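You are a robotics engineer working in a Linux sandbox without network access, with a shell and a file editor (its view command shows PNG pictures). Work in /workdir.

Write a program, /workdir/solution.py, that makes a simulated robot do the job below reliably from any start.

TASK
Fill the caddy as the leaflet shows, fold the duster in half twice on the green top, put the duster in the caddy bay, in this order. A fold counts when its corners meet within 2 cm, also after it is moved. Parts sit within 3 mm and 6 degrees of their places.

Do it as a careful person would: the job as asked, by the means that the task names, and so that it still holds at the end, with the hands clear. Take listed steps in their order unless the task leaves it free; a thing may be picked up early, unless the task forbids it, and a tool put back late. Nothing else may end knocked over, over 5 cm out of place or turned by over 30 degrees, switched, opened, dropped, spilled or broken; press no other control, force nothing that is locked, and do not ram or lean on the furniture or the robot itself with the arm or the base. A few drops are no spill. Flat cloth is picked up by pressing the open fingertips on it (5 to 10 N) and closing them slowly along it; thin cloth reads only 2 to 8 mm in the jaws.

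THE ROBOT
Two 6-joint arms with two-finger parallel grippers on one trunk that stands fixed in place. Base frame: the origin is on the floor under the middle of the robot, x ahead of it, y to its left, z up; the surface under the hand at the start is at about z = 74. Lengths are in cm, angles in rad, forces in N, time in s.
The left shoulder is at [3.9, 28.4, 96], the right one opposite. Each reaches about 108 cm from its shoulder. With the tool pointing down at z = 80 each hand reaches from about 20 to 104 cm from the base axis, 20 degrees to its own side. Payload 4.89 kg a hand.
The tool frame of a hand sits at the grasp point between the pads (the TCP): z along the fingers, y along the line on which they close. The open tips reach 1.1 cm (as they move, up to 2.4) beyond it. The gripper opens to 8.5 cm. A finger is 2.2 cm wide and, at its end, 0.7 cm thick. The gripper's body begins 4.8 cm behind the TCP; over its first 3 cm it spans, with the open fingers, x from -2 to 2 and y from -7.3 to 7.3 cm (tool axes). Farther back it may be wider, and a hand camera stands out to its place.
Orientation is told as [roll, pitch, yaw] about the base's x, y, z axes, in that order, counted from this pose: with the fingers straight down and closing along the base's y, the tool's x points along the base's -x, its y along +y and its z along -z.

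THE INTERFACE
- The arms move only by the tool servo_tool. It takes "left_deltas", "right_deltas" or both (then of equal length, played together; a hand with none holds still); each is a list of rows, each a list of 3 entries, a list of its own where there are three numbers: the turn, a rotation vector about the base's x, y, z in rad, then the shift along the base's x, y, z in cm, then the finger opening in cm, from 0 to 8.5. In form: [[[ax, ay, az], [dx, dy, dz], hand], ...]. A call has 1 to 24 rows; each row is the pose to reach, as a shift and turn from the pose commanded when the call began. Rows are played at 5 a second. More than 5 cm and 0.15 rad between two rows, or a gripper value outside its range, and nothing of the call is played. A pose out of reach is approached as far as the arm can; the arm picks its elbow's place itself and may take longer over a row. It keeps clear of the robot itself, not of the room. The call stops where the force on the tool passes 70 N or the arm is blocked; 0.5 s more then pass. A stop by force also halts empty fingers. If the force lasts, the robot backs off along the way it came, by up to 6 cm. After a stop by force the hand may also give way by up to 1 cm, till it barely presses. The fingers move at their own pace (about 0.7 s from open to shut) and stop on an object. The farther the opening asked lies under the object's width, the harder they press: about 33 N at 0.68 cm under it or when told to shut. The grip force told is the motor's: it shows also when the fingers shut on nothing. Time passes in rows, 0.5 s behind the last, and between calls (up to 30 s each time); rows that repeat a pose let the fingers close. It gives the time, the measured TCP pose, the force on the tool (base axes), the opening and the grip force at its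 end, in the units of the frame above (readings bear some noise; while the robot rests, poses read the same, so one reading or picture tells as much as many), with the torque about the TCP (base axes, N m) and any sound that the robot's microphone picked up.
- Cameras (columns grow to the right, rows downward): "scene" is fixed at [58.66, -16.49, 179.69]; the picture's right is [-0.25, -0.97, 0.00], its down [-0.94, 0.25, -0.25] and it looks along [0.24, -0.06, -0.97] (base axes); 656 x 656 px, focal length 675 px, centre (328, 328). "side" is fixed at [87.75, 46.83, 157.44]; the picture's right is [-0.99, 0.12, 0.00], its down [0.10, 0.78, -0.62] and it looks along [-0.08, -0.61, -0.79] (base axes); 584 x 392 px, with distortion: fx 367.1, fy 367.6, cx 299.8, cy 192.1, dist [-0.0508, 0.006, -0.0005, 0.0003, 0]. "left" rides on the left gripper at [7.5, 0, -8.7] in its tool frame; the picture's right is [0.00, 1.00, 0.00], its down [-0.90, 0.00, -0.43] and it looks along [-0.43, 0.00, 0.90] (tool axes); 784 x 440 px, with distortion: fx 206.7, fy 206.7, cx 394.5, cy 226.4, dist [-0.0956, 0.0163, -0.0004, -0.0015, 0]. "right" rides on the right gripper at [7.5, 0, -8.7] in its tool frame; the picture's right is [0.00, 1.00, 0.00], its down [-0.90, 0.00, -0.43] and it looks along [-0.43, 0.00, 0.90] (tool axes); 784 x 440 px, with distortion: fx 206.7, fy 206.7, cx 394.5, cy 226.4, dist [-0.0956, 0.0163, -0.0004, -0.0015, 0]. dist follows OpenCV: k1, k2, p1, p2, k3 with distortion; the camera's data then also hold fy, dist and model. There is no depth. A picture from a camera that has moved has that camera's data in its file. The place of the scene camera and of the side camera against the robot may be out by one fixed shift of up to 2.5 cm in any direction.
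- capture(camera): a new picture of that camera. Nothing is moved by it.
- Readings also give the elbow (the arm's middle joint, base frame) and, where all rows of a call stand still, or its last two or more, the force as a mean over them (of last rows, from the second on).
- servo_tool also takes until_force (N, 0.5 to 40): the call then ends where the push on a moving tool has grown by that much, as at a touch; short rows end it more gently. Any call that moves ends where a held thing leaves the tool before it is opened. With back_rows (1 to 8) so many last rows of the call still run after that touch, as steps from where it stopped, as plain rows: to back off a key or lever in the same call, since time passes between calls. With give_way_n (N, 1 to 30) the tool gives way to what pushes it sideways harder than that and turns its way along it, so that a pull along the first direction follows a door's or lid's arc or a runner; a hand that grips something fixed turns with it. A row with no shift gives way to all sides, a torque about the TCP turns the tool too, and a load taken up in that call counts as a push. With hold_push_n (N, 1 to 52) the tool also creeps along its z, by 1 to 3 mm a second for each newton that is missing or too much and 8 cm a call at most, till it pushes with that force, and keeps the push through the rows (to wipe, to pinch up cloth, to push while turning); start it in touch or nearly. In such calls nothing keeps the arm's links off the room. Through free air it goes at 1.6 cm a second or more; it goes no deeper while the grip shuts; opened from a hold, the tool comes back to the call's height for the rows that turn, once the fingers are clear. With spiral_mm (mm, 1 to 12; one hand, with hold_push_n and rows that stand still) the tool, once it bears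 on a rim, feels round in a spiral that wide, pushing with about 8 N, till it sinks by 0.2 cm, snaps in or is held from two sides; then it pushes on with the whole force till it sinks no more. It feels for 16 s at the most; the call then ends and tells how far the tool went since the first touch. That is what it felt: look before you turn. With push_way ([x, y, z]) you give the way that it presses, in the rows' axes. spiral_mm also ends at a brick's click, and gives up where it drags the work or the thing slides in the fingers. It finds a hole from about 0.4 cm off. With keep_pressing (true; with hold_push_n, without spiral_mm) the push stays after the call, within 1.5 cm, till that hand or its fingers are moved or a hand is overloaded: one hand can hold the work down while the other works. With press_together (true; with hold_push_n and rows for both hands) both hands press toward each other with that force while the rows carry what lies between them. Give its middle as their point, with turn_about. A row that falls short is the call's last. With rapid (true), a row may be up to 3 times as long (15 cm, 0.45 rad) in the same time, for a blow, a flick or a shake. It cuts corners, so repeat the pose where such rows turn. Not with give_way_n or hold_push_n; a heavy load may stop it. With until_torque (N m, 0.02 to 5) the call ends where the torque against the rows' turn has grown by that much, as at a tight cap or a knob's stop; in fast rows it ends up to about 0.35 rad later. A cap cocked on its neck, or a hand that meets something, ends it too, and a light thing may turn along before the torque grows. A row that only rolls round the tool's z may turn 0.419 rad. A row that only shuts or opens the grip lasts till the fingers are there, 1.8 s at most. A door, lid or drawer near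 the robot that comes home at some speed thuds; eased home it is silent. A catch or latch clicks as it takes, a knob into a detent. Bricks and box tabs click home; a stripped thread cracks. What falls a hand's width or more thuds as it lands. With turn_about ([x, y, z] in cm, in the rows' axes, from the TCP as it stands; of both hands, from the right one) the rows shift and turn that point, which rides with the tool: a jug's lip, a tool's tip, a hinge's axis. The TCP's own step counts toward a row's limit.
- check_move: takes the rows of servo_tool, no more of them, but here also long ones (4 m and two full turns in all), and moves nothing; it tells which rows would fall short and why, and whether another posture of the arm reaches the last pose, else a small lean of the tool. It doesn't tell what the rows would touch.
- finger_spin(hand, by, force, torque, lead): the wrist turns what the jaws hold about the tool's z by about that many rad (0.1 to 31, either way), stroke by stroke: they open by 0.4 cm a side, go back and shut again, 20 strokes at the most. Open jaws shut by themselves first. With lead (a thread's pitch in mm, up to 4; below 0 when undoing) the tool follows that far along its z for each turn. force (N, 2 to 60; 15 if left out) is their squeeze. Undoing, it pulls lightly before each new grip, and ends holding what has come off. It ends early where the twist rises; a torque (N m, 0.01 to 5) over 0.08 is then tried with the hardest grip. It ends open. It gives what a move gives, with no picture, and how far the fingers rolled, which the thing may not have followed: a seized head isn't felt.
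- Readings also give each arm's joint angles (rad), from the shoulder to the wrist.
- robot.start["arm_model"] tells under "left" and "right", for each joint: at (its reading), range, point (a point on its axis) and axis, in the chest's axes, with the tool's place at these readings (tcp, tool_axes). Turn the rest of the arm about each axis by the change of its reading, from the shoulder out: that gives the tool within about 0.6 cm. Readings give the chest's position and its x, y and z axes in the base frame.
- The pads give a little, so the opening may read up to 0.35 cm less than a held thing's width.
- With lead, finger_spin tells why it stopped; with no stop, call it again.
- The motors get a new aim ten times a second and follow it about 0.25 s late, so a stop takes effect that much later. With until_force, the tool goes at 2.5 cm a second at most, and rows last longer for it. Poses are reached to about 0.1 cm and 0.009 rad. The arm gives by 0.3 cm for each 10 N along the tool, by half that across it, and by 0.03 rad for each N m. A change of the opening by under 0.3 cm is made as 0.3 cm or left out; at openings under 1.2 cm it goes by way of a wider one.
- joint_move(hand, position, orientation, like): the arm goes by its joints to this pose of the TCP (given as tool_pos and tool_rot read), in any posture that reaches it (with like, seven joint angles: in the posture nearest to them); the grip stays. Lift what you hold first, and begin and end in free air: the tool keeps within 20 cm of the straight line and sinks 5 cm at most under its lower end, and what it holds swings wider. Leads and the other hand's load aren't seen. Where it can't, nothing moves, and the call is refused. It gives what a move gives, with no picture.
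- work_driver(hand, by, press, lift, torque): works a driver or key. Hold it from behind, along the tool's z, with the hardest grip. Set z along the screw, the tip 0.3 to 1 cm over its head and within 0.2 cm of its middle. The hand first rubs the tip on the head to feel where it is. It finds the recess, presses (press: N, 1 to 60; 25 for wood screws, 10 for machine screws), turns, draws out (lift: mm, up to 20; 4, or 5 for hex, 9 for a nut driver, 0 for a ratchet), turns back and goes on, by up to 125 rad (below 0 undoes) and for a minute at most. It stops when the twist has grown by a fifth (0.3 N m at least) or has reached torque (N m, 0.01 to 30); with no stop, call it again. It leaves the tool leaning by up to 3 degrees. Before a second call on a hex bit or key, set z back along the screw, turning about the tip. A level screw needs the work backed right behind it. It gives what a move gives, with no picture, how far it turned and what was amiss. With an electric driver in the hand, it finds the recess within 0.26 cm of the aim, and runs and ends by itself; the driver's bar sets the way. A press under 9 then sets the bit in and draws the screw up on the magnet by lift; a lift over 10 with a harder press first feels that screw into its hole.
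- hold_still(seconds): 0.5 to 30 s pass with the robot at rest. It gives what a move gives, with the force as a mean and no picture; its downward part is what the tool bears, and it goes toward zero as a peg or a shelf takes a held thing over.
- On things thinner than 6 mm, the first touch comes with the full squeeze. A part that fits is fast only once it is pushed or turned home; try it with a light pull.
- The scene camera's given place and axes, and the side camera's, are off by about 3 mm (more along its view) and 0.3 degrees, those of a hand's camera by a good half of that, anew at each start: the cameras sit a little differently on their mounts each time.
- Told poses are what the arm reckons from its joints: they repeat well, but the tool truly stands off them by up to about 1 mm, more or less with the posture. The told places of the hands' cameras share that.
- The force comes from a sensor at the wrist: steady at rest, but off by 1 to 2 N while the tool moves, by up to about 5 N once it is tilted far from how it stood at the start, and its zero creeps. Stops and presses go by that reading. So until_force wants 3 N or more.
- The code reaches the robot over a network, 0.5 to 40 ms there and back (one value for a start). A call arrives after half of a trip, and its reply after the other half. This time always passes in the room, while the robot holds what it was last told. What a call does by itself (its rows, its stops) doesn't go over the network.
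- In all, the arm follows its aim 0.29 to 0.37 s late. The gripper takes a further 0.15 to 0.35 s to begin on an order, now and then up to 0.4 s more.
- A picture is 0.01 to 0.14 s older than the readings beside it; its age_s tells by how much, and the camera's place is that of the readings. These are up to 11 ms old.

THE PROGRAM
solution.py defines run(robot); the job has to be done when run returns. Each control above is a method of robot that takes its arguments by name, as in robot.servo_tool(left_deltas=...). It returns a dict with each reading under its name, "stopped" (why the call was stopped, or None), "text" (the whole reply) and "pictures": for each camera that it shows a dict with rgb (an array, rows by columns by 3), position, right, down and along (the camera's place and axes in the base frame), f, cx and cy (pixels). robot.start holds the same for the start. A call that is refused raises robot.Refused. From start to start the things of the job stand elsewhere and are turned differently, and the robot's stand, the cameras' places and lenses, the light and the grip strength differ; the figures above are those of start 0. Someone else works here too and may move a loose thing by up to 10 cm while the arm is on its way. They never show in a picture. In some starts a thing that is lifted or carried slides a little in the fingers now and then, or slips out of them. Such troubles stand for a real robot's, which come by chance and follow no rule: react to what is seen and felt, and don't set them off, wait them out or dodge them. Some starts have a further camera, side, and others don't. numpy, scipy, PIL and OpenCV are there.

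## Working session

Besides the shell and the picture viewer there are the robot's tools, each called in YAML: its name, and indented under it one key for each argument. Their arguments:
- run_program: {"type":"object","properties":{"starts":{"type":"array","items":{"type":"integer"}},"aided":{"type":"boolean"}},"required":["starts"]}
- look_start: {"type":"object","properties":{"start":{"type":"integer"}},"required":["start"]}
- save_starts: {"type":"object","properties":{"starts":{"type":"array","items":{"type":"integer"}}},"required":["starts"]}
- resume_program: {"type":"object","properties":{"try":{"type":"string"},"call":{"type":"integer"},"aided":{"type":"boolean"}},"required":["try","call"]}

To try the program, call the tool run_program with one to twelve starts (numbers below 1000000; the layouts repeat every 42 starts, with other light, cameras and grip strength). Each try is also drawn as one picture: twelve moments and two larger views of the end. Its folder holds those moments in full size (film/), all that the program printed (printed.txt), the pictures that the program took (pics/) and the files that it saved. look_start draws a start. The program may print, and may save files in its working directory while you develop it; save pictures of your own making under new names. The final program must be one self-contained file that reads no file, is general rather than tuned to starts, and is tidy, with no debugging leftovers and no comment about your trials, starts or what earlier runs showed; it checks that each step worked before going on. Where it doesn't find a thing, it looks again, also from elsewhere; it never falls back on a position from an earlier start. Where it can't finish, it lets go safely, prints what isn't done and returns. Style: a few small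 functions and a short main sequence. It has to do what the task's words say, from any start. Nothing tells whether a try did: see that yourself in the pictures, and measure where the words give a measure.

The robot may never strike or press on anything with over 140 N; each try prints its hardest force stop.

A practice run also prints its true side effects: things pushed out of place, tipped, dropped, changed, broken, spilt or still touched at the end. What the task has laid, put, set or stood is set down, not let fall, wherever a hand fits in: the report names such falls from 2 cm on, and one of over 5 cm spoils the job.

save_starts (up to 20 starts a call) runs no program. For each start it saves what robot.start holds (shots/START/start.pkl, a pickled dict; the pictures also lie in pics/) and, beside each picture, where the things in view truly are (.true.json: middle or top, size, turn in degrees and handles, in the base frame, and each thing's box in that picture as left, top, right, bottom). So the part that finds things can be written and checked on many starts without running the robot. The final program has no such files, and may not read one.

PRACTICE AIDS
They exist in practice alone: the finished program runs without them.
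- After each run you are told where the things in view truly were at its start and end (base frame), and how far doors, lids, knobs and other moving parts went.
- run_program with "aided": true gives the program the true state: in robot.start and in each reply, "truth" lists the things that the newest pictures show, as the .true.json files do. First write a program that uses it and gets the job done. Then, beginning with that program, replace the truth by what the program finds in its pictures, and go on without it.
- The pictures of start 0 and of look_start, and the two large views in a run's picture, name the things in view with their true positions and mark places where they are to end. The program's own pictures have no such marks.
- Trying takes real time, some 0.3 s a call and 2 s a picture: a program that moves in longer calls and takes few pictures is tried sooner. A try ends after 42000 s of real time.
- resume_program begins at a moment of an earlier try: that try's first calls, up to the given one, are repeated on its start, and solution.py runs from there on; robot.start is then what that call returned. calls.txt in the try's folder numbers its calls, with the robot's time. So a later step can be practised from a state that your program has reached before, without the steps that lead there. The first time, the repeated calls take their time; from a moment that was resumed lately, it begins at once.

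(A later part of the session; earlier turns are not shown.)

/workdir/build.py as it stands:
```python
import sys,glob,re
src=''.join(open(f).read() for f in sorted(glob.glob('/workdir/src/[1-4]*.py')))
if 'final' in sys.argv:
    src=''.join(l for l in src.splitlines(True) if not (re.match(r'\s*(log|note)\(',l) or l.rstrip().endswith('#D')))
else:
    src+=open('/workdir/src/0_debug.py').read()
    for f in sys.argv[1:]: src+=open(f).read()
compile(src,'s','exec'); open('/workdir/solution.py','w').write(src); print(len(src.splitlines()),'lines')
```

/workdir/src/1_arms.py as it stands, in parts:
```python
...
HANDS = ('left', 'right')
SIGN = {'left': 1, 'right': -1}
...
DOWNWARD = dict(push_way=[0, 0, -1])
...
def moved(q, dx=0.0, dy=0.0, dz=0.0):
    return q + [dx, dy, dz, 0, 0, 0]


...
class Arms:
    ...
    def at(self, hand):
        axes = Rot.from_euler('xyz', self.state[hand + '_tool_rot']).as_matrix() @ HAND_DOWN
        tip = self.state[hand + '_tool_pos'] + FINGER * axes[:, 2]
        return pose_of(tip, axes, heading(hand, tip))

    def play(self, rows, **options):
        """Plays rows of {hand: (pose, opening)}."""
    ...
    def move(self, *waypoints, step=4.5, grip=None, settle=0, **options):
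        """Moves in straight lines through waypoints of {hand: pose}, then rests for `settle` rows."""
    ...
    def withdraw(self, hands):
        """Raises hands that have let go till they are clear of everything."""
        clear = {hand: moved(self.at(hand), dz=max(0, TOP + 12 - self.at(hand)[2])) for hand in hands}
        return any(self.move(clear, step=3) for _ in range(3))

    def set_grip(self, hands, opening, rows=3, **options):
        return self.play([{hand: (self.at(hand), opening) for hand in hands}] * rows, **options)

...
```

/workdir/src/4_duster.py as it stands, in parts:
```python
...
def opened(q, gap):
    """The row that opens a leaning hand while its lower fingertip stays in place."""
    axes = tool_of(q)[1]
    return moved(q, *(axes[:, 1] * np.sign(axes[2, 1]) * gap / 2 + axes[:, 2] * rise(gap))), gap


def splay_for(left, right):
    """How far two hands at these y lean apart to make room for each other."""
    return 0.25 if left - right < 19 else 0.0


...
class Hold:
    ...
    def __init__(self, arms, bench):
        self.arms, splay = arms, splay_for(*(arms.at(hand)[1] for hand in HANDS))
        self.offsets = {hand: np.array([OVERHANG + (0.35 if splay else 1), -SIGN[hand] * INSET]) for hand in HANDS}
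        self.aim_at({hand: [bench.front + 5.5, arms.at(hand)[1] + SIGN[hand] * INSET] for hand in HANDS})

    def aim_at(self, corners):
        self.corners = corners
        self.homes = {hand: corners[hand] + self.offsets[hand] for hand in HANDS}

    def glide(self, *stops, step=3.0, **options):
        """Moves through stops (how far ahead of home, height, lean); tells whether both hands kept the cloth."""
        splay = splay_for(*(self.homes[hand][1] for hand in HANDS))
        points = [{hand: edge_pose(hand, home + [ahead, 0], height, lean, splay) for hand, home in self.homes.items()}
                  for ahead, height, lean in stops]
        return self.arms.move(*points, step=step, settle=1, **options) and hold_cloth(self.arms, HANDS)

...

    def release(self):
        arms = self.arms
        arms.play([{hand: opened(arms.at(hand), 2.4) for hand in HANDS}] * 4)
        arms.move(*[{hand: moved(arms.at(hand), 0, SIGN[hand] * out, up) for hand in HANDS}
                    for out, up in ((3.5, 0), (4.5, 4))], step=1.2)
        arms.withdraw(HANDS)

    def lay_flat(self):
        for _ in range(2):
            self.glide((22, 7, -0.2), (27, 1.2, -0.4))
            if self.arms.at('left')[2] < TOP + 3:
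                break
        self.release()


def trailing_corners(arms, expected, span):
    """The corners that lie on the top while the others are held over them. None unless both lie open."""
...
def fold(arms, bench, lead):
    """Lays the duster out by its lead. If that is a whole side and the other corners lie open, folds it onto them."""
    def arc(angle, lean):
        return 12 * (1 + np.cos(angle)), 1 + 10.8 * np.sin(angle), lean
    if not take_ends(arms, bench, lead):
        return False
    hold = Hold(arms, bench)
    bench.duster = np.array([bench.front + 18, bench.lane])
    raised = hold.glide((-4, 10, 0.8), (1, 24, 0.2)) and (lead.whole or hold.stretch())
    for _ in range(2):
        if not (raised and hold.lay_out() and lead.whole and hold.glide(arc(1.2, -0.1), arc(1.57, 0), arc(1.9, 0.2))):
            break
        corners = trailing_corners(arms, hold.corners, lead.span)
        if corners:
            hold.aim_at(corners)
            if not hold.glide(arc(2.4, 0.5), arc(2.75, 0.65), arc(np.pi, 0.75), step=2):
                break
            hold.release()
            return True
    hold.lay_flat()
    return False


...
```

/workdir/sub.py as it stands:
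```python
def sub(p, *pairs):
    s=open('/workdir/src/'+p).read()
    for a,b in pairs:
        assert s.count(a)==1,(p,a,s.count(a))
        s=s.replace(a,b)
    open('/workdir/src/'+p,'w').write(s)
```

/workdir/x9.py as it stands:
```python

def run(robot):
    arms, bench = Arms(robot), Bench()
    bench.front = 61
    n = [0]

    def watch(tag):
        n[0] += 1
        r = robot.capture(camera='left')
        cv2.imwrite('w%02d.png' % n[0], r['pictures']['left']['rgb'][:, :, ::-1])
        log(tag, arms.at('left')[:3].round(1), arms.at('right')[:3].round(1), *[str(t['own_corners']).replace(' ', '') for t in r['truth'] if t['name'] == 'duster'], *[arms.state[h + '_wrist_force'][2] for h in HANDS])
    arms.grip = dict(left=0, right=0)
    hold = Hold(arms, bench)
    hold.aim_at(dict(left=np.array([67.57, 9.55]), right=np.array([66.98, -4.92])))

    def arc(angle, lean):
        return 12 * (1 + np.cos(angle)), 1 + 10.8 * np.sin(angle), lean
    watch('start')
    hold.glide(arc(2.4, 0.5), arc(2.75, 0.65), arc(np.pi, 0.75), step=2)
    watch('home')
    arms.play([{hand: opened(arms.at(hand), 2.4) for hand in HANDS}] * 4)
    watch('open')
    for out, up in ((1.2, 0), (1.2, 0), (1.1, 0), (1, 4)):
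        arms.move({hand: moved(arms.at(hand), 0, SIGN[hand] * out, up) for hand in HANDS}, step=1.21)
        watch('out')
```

```bash
cd /workdir; cat runs/055_start23/log.txt; python - <<'E'
import cv2,numpy as np
ims=[cv2.imread('/workdir/runs/055_start23/w%02d.png'%k)[100:400,220:580] for k in range(2,8)]
cv2.imwrite('/workdir/v/m.png',np.vstack([np.hstack(ims[:3]),np.hstack(ims[3:])]))
E
```

```text
start [77.1, 7.3, 85.2] [77.1, -3.4, 85.2] [[67.6,9.8,74.3],[76.5,9.3,87.8],[76.7,9.4,87.6],[67.5,9.8,74.2]] 0.0 0.1
home [69.9, 7.8, 75.2] [69.5, -3.2, 75.3] [[66.4,9.6,74.5],[68.2,9.7,77.0],[68.3,9.9,77.0],[66.3,9.6,74.4]] 4.1 6.2
open [70.8, 7.9, 75.8] [70.3, -3.2, 75.9] [[66.7,9.8,74.7],[68.3,9.8,77.0],[68.4,9.9,77.1],[66.6,9.8,74.4]] -0.3 0.5
out [70.9, 9.1, 75.9] [70.3, -4.5, 75.9] [[66.7,11.0,74.5],[68.3,10.9,77.0],[68.4,10.9,77.3],[66.5,11.0,74.3]] -0.3 0.4
out [70.8, 10.2, 75.9] [70.3, -5.6, 75.9] [[66.6,11.8,74.4],[68.2,11.7,77.2],[68.2,11.8,77.3],[66.5,11.8,74.2]] -0.4 0.1
out [70.9, 11.4, 75.9] [70.3, -6.7, 75.9] [[66.7,13.1,74.4],[68.3,12.8,77.1],[68.4,12.9,77.3],[66.6,13.0,74.3]] -0.2 0.4
out [70.8, 12.4, 79.8] [70.3, -7.7, 79.8] [[66.7,13.0,74.4],[68.7,11.8,80.6],[68.8,11.8,80.8],[66.6,13.0,74.2]] -0.7 0.3
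```

View /workdir/v/m.png

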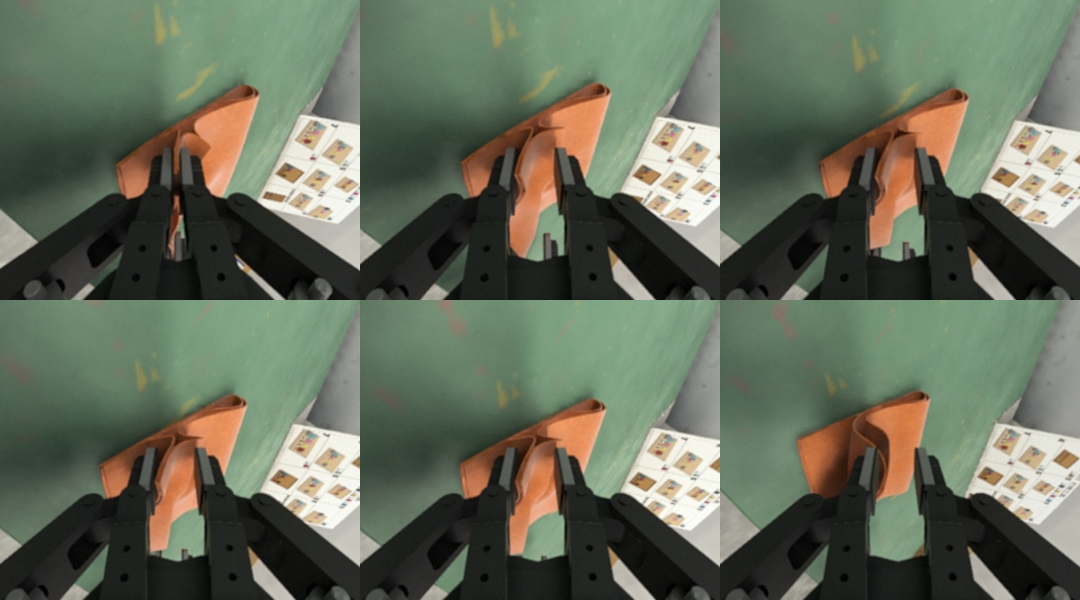

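```bash
cd /workdir && python - <<'E'
s=open('x9.py').read()
s=s[:s.index("    watch('start')")]+'''    hold.glide(arc(2.4, 0.5), arc(2.75, 0.65), (0, 1.8, 0.75), step=2)
    watch('home')
    arms.play([{hand: opened(arms.at(hand), gap) for hand in HANDS} for gap in (2, 4, 4, 4)])
    watch('open')
    for back, up in ((1.5, 0), (1.5, 0), (1, 4)):
        arms.move({hand: moved(arms.at(hand), -back, 0, up) for hand in HANDS}, step=1.21)
        watch('out')
'''
open('x9.py','w').write(s)
E
python build.py x9.py
```

```text
1216 lines
```

resume_program:
  try: "054_start23"
  call: 325
  aided: true

```text
start 23: the program ran to its end; ended at 668 s after 10 calls; force stops 0; side effects: none; picture: runs/056_start23/film.png
truly, at the start (base frame, cm): caddy middle [82.9, -63.6, 75.1], turned -74.0 degrees; cyan ink pot middle [97.7, -6.3, 76.1], turned 170.0 degrees; magenta ink pot middle [95.2, -37.7, 76.1], turned -138.0 degrees; yellow ink pot middle [87.0, -30.1, 76.1], turned -88.0 degrees; black ink pot middle [93.6, -31.5, 76.1], turned -120.0 degrees; stand magnifier middle [85.9, -5.7, 76.4], turned 4.0 degrees; dropper bottle middle [78.7, -28.9, 77.5], turned -78.0 degrees; small dabber middle [88.4, -44.7, 76.6], turned -38.0 degrees; round proof stamp middle [76.8, -14.7, 76.5], turned 30.0 degrees; marking crayon middle [83.1, -24.6, 76.3], turned -57.0 degrees; duster middle [80.5, 10.4, 76.3], its own corners [[83.7, 12.3, 74.1], [85.7, 2.7, 76.7], [81.3, 15.6, 77.2], [83.3, 21.9, 74.2]], 21% lying open; green top top [97.0, -20.0, 74.0], turned -90.0 degrees; caddy bay top [88.8, -61.9, 74.8], turned -74.0 degrees
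truly, at the end (base frame, cm): caddy middle [83.2, -63.4, 75.1], turned -74.0 degrees; cyan ink pot middle [74.2, -58.0, 76.9], turned 117.0 degrees; magenta ink pot middle [75.6, -62.9, 76.9], turned -153.0 degrees; yellow ink pot middle [77.0, -67.9, 76.9], turned -122.0 degrees; black ink pot middle [78.6, -72.9, 76.9], turned -151.0 degrees; stand magnifier middle [68.0, -59.3, 77.2], turned -38.0 degrees; dropper bottle middle [69.3, -63.9, 78.3], turned -167.0 degrees; small dabber middle [70.4, -67.6, 77.4], turned -89.0 degrees; round proof stamp middle [72.5, -75.3, 77.3], turned -15.0 degrees; marking crayon middle [71.3, -70.9, 77.1], turned -139.0 degrees; duster middle [73.3, 3.3, 74.4], its own corners [[66.3, 8.9, 74.3], [64.2, 9.0, 74.1], [64.6, 9.1, 74.4], [66.2, 8.9, 74.1]], 28% lying open; green top top [97.0, -20.0, 74.0], turned -90.0 degrees; caddy bay top [89.1, -61.7, 74.8], turned -74.0 degrees
```

```bash
cd /workdir; cat runs/056_start23/log.txt
```

```text
home [70.0, 7.9, 75.8] [69.4, -3.2, 75.9] [[65.7,8.7,74.4],[68.2,9.8,77.7],[68.4,10.0,77.7],[65.6,8.6,74.2]] 0.1 1.6
open [71.6, 7.9, 77.1] [71.0, -3.2, 77.1] [[66.3,8.9,74.4],[68.3,9.8,77.8],[68.3,9.8,78.4],[66.2,8.9,74.2]] -0.6 0.9
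out [70.1, 7.9, 77.0] [69.5, -3.1, 77.2] [[66.3,8.9,74.4],[66.8,9.4,77.8],[66.7,9.4,78.3],[66.2,8.9,74.2]] -0.6 0.6
out [68.6, 7.8, 77.1] [67.9, -3.2, 77.1] [[66.4,8.9,74.4],[65.4,8.8,77.6],[65.4,8.6,78.1],[66.2,8.9,74.2]] -0.7 0.7
out [67.6, 7.8, 81.0] [66.9, -3.2, 81.1] [[66.3,8.9,74.3],[64.2,9.0,74.1],[64.6,9.1,74.4],[66.2,8.9,74.1]] -0.7 -0.1
```

```bash
cd /workdir && python - <<'E'
from sub import sub
sub('4_duster.py',
("OVERHANG + (0.35 if splay else 1)","OVERHANG + (0.65 if splay else 1)"),
('''    def release(self):
        arms = self.arms
        arms.play([{hand: opened(arms.at(hand), 2.4) for hand in HANDS}] * 4)
        arms.move(*[{hand: moved(arms.at(hand), 0, SIGN[hand] * out, up) for hand in HANDS}
                    for out, up in ((3.5, 0), (4.5, 4))], step=1.2)
        arms.withdraw(HANDS)
''','''    def let_go(self, hands):
        arms = self.arms
        arms.play([{hand: opened(arms.at(hand), 2.4) for hand in hands}] * 4)
        arms.move(*[{hand: moved(arms.at(hand), 0, SIGN[hand] * out, up) for hand in hands}
                    for out, up in ((4.5, 0), (5, 4))], step=1.2)

    def close_fold(self):
        """Lets go with one hand while the other holds or pins the cloth, so that the pads drag no layer along."""
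        arms, pin = self.arms, moved(self.arms.at('left'), 1.5, -0.8)
        self.let_go(['left'])
        arms.move({'left': moved(pin, dz=4)}, step=1.5, grip=0, settle=2)
        arms.move({'left': moved(pin, dz=-1.5)}, step=0.45, until_force=3)
        arms.set_grip(['left'], 0, hold_push_n=5, keep_pressing=True, **DOWNWARD)
        self.let_go(['right'])
        arms.withdraw(HANDS)
'''),
('''                break
        self.release()
''','''                break
        self.let_go(HANDS)
        self.arms.withdraw(HANDS)
'''),
("arc(2.75, 0.65), arc(np.pi, 0.75), step=2):","arc(2.75, 0.65), (0, 1 + 2 * splay_for(lead.span, 0), 0.75), step=2):"),
("hold.release()","hold.close_fold()"))
s=open('x9.py').read()
s=s[:s.index("    hold.glide(arc(2.4")]+'''    hold.glide(arc(2.4, 0.5), arc(2.75, 0.65), (0, 1.5, 0.75), step=2)
    watch('home')
    let_go = hold.let_go

    def watched(hands):
        watch('before')
        let_go(hands)
        watch('after')
    hold.let_go = watched
    hold.close_fold()
    watch('end')
'''
s=s.replace("hold.aim_at(dict(left=np.array([67.57, 9.55]), right=np.array([66.98, -4.92])))","hold.aim_at(trailing_corners(arms, hold.corners, 14.3))")
open('x9.py','w').write(s)
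E
python build.py x9.py
```

```text
1230 lines
```

resume_program:
  try: "054_start23"
  call: 325
  aided: true

```text
start 23: the program ran to its end; ended at 678 s after 17 calls; force stops 0; side effects: none; picture: runs/057_start23/film.png
truly, at the start (base frame, cm): caddy middle [82.9, -63.6, 75.1], turned -74.0 degrees; cyan ink pot middle [97.7, -6.3, 76.1], turned 170.0 degrees; magenta ink pot middle [95.2, -37.7, 76.1], turned -138.0 degrees; yellow ink pot middle [87.0, -30.1, 76.1], turned -88.0 degrees; black ink pot middle [93.6, -31.5, 76.1], turned -120.0 degrees; stand magnifier middle [85.9, -5.7, 76.4], turned 4.0 degrees; dropper bottle middle [78.7, -28.9, 77.5], turned -78.0 degrees; small dabber middle [88.4, -44.7, 76.6], turned -38.0 degrees; round proof stamp middle [76.8, -14.7, 76.5], turned 30.0 degrees; marking crayon middle [83.1, -24.6, 76.3], turned -57.0 degrees; duster middle [80.5, 10.4, 76.3], its own corners [[83.7, 12.3, 74.1], [85.7, 2.7, 76.7], [81.3, 15.6, 77.2], [83.3, 21.9, 74.2]], 21% lying open; green top top [97.0, -20.0, 74.0], turned -90.0 degrees; caddy bay top [88.8, -61.9, 74.8], turned -74.0 degrees
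truly, at the end (base frame, cm): caddy middle [83.2, -63.4, 75.1], turned -74.0 degrees; cyan ink pot middle [74.2, -58.0, 76.9], turned 117.0 degrees; magenta ink pot middle [75.6, -62.9, 76.9], turned -153.0 degrees; yellow ink pot middle [77.0, -67.9, 76.9], turned -122.0 degrees; black ink pot middle [78.6, -72.9, 76.9], turned -151.0 degrees; stand magnifier middle [68.0, -59.3, 77.2], turned -38.0 degrees; dropper bottle middle [69.3, -63.9, 78.3], turned -167.0 degrees; small dabber middle [70.4, -67.6, 77.4], turned -89.0 degrees; round proof stamp middle [72.5, -75.3, 77.3], turned -15.0 degrees; marking crayon middle [71.3, -70.9, 77.1], turned -139.0 degrees; duster middle [74.8, 2.7, 74.4], its own corners [[69.1, 9.9, 74.2], [67.0, 9.7, 74.1], [67.3, 9.7, 74.3], [68.9, 9.8, 74.1]], 27% lying open; green top top [97.0, -20.0, 74.0], turned -90.0 degrees; caddy bay top [89.1, -61.7, 74.8], turned -74.0 degrees
```

resume_program:
  try: "054_start23"
  call: 661
  aided: true

```text
start 23: the program ran to its end; ended at 1417 s after 17 calls; force stops 0; side effects: none; picture: runs/058_start23/film.png
truly, at the start (base frame, cm): caddy middle [82.9, -63.6, 75.1], turned -74.0 degrees; cyan ink pot middle [97.7, -6.3, 76.1], turned 170.0 degrees; magenta ink pot middle [95.2, -37.7, 76.1], turned -138.0 degrees; yellow ink pot middle [87.0, -30.1, 76.1], turned -88.0 degrees; black ink pot middle [93.6, -31.5, 76.1], turned -120.0 degrees; stand magnifier middle [85.9, -5.7, 76.4], turned 4.0 degrees; dropper bottle middle [78.7, -28.9, 77.5], turned -78.0 degrees; small dabber middle [88.4, -44.7, 76.6], turned -38.0 degrees; round proof stamp middle [76.8, -14.7, 76.5], turned 30.0 degrees; marking crayon middle [83.1, -24.6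, 76.3], turned -57.0 degrees; duster middle [80.5, 10.4, 76.3], its own corners [[83.7, 12.3, 74.1], [85.7, 2.7, 76.7], [81.3, 15.6, 77.2], [83.3, 21.9, 74.2]], 21% lying open; green top top [97.0, -20.0, 74.0], turned -90.0 degrees; caddy bay top [88.8, -61.9, 74.8], turned -74.0 degrees
truly, at the end (base frame, cm): caddy middle [83.2, -63.4, 75.1], turned -74.0 degrees; cyan ink pot middle [74.2, -58.0, 76.9], turned 117.0 degrees; magenta ink pot middle [75.6, -62.9, 76.9], turned -153.0 degrees; yellow ink pot middle [77.0, -67.9, 76.9], turned -122.0 degrees; black ink pot middle [78.6, -72.9, 76.9], turned -151.0 degrees; stand magnifier middle [68.0, -59.3, 77.2], turned -38.0 degrees; dropper bottle middle [69.3, -63.9, 78.3], turned -167.0 degrees; small dabber middle [70.4, -67.6, 77.4], turned -89.0 degrees; round proof stamp middle [72.5, -75.3, 77.3], turned -15.0 degrees; marking crayon middle [71.3, -70.9, 77.1], turned -139.0 degrees; duster middle [74.7, 3.0, 74.4], its own corners [[69.5, 10.5, 74.1], [68.0, 10.5, 74.3], [68.2, 10.7, 74.2], [69.1, 10.2, 74.2]], 27% lying open; green top top [97.0, -20.0, 74.0], turned -90.0 degrees; caddy bay top [89.1, -61.7, 74.8], turned -74.0 degrees
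```

```bash
cd /workdir; grep -hv "trail\|tips" runs/057_start23/log.txt runs/058_start23/log.txt
```

```text
home [70.3, 7.9, 75.6] [69.7, -3.2, 75.5] [[68.5,9.8,74.4],[68.5,9.8,77.4],[68.6,10.0,77.4],[68.4,9.7,74.3]] 1.7 0.8
before [70.3, 7.9, 75.6] [69.7, -3.2, 75.5] [[68.5,9.8,74.4],[68.5,9.8,77.4],[68.6,10.0,77.4],[68.4,9.7,74.3]] 1.7 0.8
after [71.2, 12.9, 80.3] [69.7, -3.2, 75.5] [[69.1,9.9,74.2],[67.0,9.5,74.1],[67.3,9.7,74.7],[68.9,9.8,74.1]] -0.7 1.2
before [71.8, 7.1, 74.9] [69.7, -3.2, 75.6] [[69.1,9.9,74.3],[67.0,9.5,74.1],[67.3,9.7,74.9],[68.9,9.8,74.1]] 4.7 0.9
after [71.8, 7.1, 74.9] [70.5, -8.2, 80.4] [[69.1,9.9,74.3],[67.0,9.6,74.1],[67.3,9.7,74.4],[68.9,9.8,74.1]] 3.9 0.1
end [71.8, 7.1, 85.8] [70.5, -8.2, 86.0] [[69.1,9.9,74.2],[67.0,9.7,74.1],[67.3,9.7,74.3],[68.9,9.8,74.1]] -0.8 0.2
home [70.6, 8.4, 75.5] [69.3, -2.4, 75.6] [[69.2,10.4,74.1],[69.0,10.0,77.3],[69.3,10.3,76.9],[68.9,10.2,74.2]] -0.2 0.6
before [70.6, 8.4, 75.5] [69.3, -2.4, 75.6] [[69.2,10.4,74.1],[69.0,10.0,77.3],[69.3,10.3,76.9],[68.9,10.2,74.2]] -0.2 0.6
after [71.5, 13.4, 80.3] [69.3, -2.4, 75.6] [[69.5,10.5,74.1],[68.0,10.4,74.3],[68.2,10.7,74.2],[69.1,10.2,74.2]] -0.9 0.5
before [72.1, 7.6, 75.0] [69.3, -2.4, 75.6] [[69.5,10.5,74.1],[68.0,10.5,74.7],[68.2,10.7,74.6],[69.1,10.2,74.3]] 4.0 0.9
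after [72.1, 7.6, 75.0] [70.2, -7.4, 80.4] [[69.5,10.5,74.1],[68.0,10.5,74.7],[68.2,10.7,74.6],[69.1,10.2,74.3]] 4.8 0.1
end [72.1, 7.7, 85.7] [70.1, -7.4, 86.0] [[69.5,10.5,74.1],[68.0,10.5,74.3],[68.2,10.7,74.2],[69.1,10.2,74.2]] -1.7 -0.2
```

```bash
cd /workdir && python - <<'E'
s=open('x9.py').read()
s=s[:s.index("    hold.glide(arc(2.4")]+'''    watch('start')
    for stop in (arc(2.15, 0.35), arc(2.4, 0.5), arc(2.58, 0.58), arc(2.75, 0.65), (0.45, 3.3, 0.7), (0, 1.5, 0.75)):
        hold.glide(stop, step=2)
        watch('')
'''
s=s.replace("arms.at('right')[:3].round(1), ","")
open('x10.py','w').write(s)
E
python build.py x10.py
```

```text
1223 lines
```

resume_program:
  try: "054_start23"
  call: 325
  aided: true

```text
start 23: the program ran to its end; ended at 668 s after 15 calls; force stops 0; side effects: proof cloth is still touched; picture: runs/059_start23/film.png
truly, at the start (base frame, cm): caddy middle [82.9, -63.6, 75.1], turned -74.0 degrees; cyan ink pot middle [97.7, -6.3, 76.1], turned 170.0 degrees; magenta ink pot middle [95.2, -37.7, 76.1], turned -138.0 degrees; yellow ink pot middle [87.0, -30.1, 76.1], turned -88.0 degrees; black ink pot middle [93.6, -31.5, 76.1], turned -120.0 degrees; stand magnifier middle [85.9, -5.7, 76.4], turned 4.0 degrees; dropper bottle middle [78.7, -28.9, 77.5], turned -78.0 degrees; small dabber middle [88.4, -44.7, 76.6], turned -38.0 degrees; round proof stamp middle [76.8, -14.7, 76.5], turned 30.0 degrees; marking crayon middle [83.1, -24.6, 76.3], turned -57.0 degrees; duster middle [80.5, 10.4, 76.3], its own corners [[83.7, 12.3, 74.1], [85.7, 2.7, 76.7], [81.3, 15.6, 77.2], [83.3, 21.9, 74.2]], 21% lying open; green top top [97.0, -20.0, 74.0], turned -90.0 degrees; caddy bay top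 [88.8, -61.9, 74.8], turned -74.0 degrees
truly, at the end (base frame, cm): caddy middle [83.2, -63.4, 75.1], turned -74.0 degrees; cyan ink pot middle [74.2, -58.0, 76.9], turned 117.0 degrees; magenta ink pot middle [75.6, -62.9, 76.9], turned -153.0 degrees; yellow ink pot middle [77.0, -67.9, 76.9], turned -122.0 degrees; black ink pot middle [78.6, -72.9, 76.9], turned -151.0 degrees; stand magnifier middle [68.0, -59.3, 77.2], turned -38.0 degrees; dropper bottle middle [69.3, -63.9, 78.3], turned -167.0 degrees; small dabber middle [70.4, -67.6, 77.4], turned -89.0 degrees; round proof stamp middle [72.5, -75.3, 77.3], turned -15.0 degrees; marking crayon middle [71.3, -70.9, 77.1], turned -139.0 degrees; duster middle [72.8, 2.9, 74.7], its own corners [[66.7, 9.7, 74.4], [68.6, 9.7, 77.4], [68.7, 9.9, 77.3], [66.6, 9.7, 74.2]], 23% lying open; green top top [97.0, -20.0, 74.0], turned -90.0 degrees; caddy bay top [89.1, -61.7, 74.8], turned -74.0 degrees
```

```bash
cd /workdir; R=$(ls -d runs/* | tail -1); echo $R; grep -hv "trail\|tips" $R/log.txt; python - $R <<'E'
import cv2,numpy as np,sys
ims=[cv2.imread(sys.argv[1]+'/w%02d.png'%k)[90:330,220:560] for k in (1,3,4,5,6,7)]
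cv2.imwrite('/workdir/v/m.png',np.vstack([np.hstack(ims[:3]),np.hstack(ims[3:])]))
E
```

```text
runs/059_start23
start [77.1, 7.4, 85.2] [[67.6,9.8,74.3],[76.5,9.3,87.8],[76.7,9.4,87.6],[67.5,9.8,74.2]] 0.0 0.1
 [75.7, 7.8, 84.1] [[67.6,9.8,74.3],[74.8,9.7,86.5],[74.9,9.9,86.4],[67.5,9.8,74.2]] 0.0 0.0
 [73.6, 7.9, 82.3] [[67.6,9.8,74.3],[72.3,9.8,84.5],[72.4,10.0,84.4],[67.5,9.8,74.2]] -0.1 0.7
 [72.1, 7.8, 80.7] [[67.6,9.8,74.3],[70.7,9.8,82.9],[70.9,9.9,82.8],[67.5,9.8,74.2]] -0.5 0.6
 [71.3, 7.8, 79.2] [[67.6,9.8,74.4],[69.7,9.7,81.2],[69.9,9.9,81.1],[67.5,9.8,74.2]] -0.1 1.1
 [70.7, 7.9, 77.3] [[67.6,9.8,74.4],[69.0,9.8,79.2],[69.2,10.0,79.2],[67.5,9.8,74.2]] 0.2 0.9
 [70.3, 7.8, 75.5] [[66.7,9.7,74.4],[68.6,9.7,77.4],[68.7,9.9,77.3],[66.6,9.7,74.2]] 0.2 3.0
```

View /workdir/v/m.png

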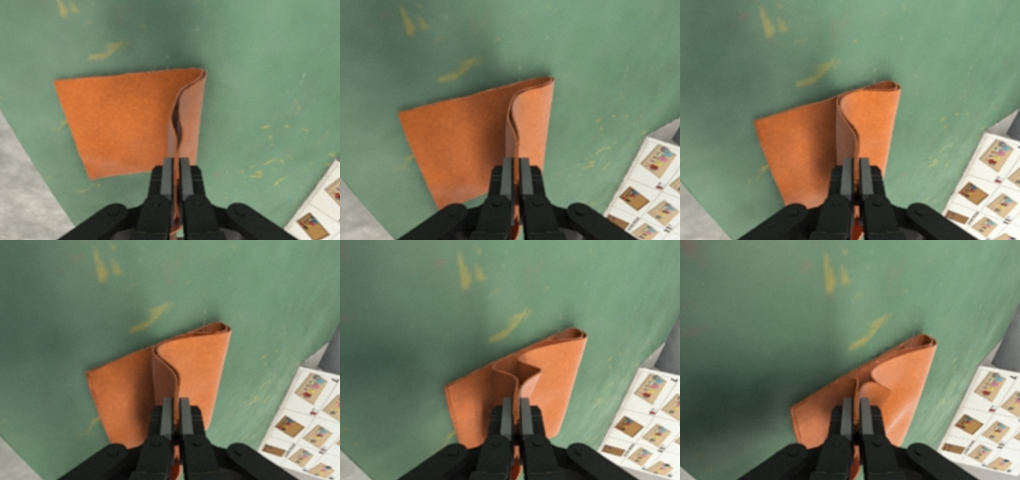

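```bash
cd /workdir && python - <<'E'
from sub import sub
sub('4_duster.py',
("OVERHANG + (0.65 if splay else 1)","OVERHANG + 0.7 - splay"),
('''    def arc(angle, lean):
        return 12 * (1 + np.cos(angle)), 1 + 10.8 * np.sin(angle), lean
''',''),
("hold.glide(arc(1.2, -0.1), arc(1.57, 0), arc(1.9, 0.2))","hold.glide((16.3, 11, -0.1), (12, 11, 0), (10, 9.5, 0.2))"),
("hold.glide(arc(2.4, 0.5), arc(2.75, 0.65), (0, 1 + 2 * splay_for(lead.span, 0), 0.75), step=2)","hold.glide((6, 7, 0.5), (0, 1.4, 0.8), step=1.5)"))
s=open('x9.py').read()
a,b=s.index("    hold.aim_at("),s.index("    watch('home')")
s=s[:a]+'''    hold.glide((12, 11, 0), (16.3, 11, -0.1), (22, 7, -0.2), (16.3, 11, -0.1), (12, 11, 0), (10, 9.5, 0.2))
    hold.aim_at(trailing_corners(arms, hold.corners, 14.3))
    watch('start')
    hold.glide((6, 7, 0.5), (2.5, 3.7, 0.68), step=1.5)
    watch('mid')
    hold.glide((0, 1.4, 0.8), step=1.5)
    watch('home')
    hold.close_fold()
    watch('end')
'''
open('x10.py','w').write(s.replace("arms.at('right')[:3].round(1), ",""))
E
python build.py x10.py
```

```text
1222 lines
```

resume_program:
  try: "054_start23"
  call: 325
  aided: true

```text
start 23: the program ran to its end; ended at 683 s after 17 calls; force stops 0; side effects: none; picture: runs/060_start23/film.png
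truly, at the start (base frame, cm): caddy middle [82.9, -63.6, 75.1], turned -74.0 degrees; cyan ink pot middle [97.7, -6.3, 76.1], turned 170.0 degrees; magenta ink pot middle [95.2, -37.7, 76.1], turned -138.0 degrees; yellow ink pot middle [87.0, -30.1, 76.1], turned -88.0 degrees; black ink pot middle [93.6, -31.5, 76.1], turned -120.0 degrees; stand magnifier middle [85.9, -5.7, 76.4], turned 4.0 degrees; dropper bottle middle [78.7, -28.9, 77.5], turned -78.0 degrees; small dabber middle [88.4, -44.7, 76.6], turned -38.0 degrees; round proof stamp middle [76.8, -14.7, 76.5], turned 30.0 degrees; marking crayon middle [83.1, -24.6, 76.3], turned -57.0 degrees; duster middle [80.5, 10.4, 76.3], its own corners [[83.7, 12.3, 74.1], [85.7, 2.7, 76.7], [81.3, 15.6, 77.2], [83.3, 21.9, 74.2]], 21% lying open; green top top [97.0, -20.0, 74.0], turned -90.0 degrees; caddy bay top [88.8, -61.9, 74.8], turned -74.0 degrees
truly, at the end (base frame, cm): caddy middle [83.2, -63.4, 75.1], turned -74.0 degrees; cyan ink pot middle [74.2, -58.0, 76.9], turned 117.0 degrees; magenta ink pot middle [75.6, -62.9, 76.9], turned -153.0 degrees; yellow ink pot middle [77.0, -67.9, 76.9], turned -122.0 degrees; black ink pot middle [78.6, -72.9, 76.9], turned -151.0 degrees; stand magnifier middle [68.0, -59.3, 77.2], turned -38.0 degrees; dropper bottle middle [69.3, -63.9, 78.3], turned -167.0 degrees; small dabber middle [70.4, -67.6, 77.4], turned -89.0 degrees; round proof stamp middle [72.5, -75.3, 77.3], turned -15.0 degrees; marking crayon middle [71.3, -70.9, 77.1], turned -139.0 degrees; duster middle [73.9, 2.6, 74.4], its own corners [[67.4, 9.9, 74.3], [67.3, 9.8, 74.4], [67.7, 9.9, 74.5], [67.3, 9.9, 74.1]], 27% lying open; green top top [97.0, -20.0, 74.0], turned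 -90.0 degrees; caddy bay top [89.1, -61.7, 74.8], turned -74.0 degrees
```

```bash
cd /workdir; R=$(ls -d runs/* | tail -1); echo $R; grep -hv "trail\|tips" $R/log.txt; python - $R <<'E'
import cv2,numpy as np,sys
ims=[cv2.imread(sys.argv[1]+'/w%02d.png'%k)[90:330,220:560] for k in (1,2,3)]
cv2.imwrite('/workdir/v/m.png',np.hstack(ims))
E
```

```text
runs/060_start23
start [79.0, 7.4, 83.5] [[67.6,9.8,74.3],[78.5,9.3,86.0],[78.6,9.5,85.8],[67.5,9.8,74.2]] 0.0 -0.1
mid [72.7, 7.8, 77.7] [[67.6,9.8,74.3],[71.1,9.7,79.7],[71.2,9.9,79.7],[67.5,9.8,74.2]] -0.7 0.9
home [70.2, 7.9, 75.4] [[67.1,9.8,74.4],[68.3,9.8,77.1],[68.5,9.9,77.1],[67.0,9.8,74.2]] -0.4 0.3
end [71.7, 7.1, 85.7] [[67.4,9.9,74.3],[67.3,9.8,74.4],[67.7,9.9,74.5],[67.3,9.9,74.1]] -1.2 0.5
```

View /workdir/v/m.png

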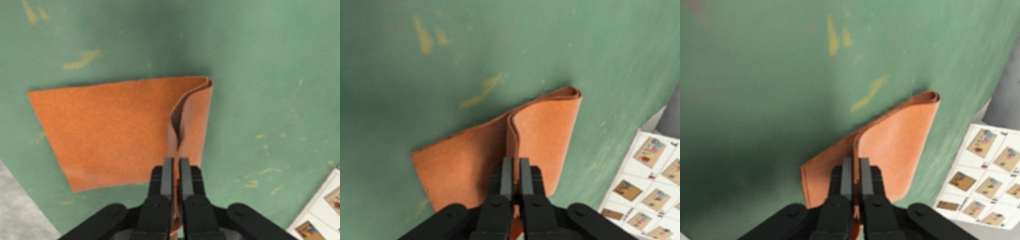

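```bash
cd /workdir && python build.py && cp -r src old/src_061
```

```text
1200 lines
```

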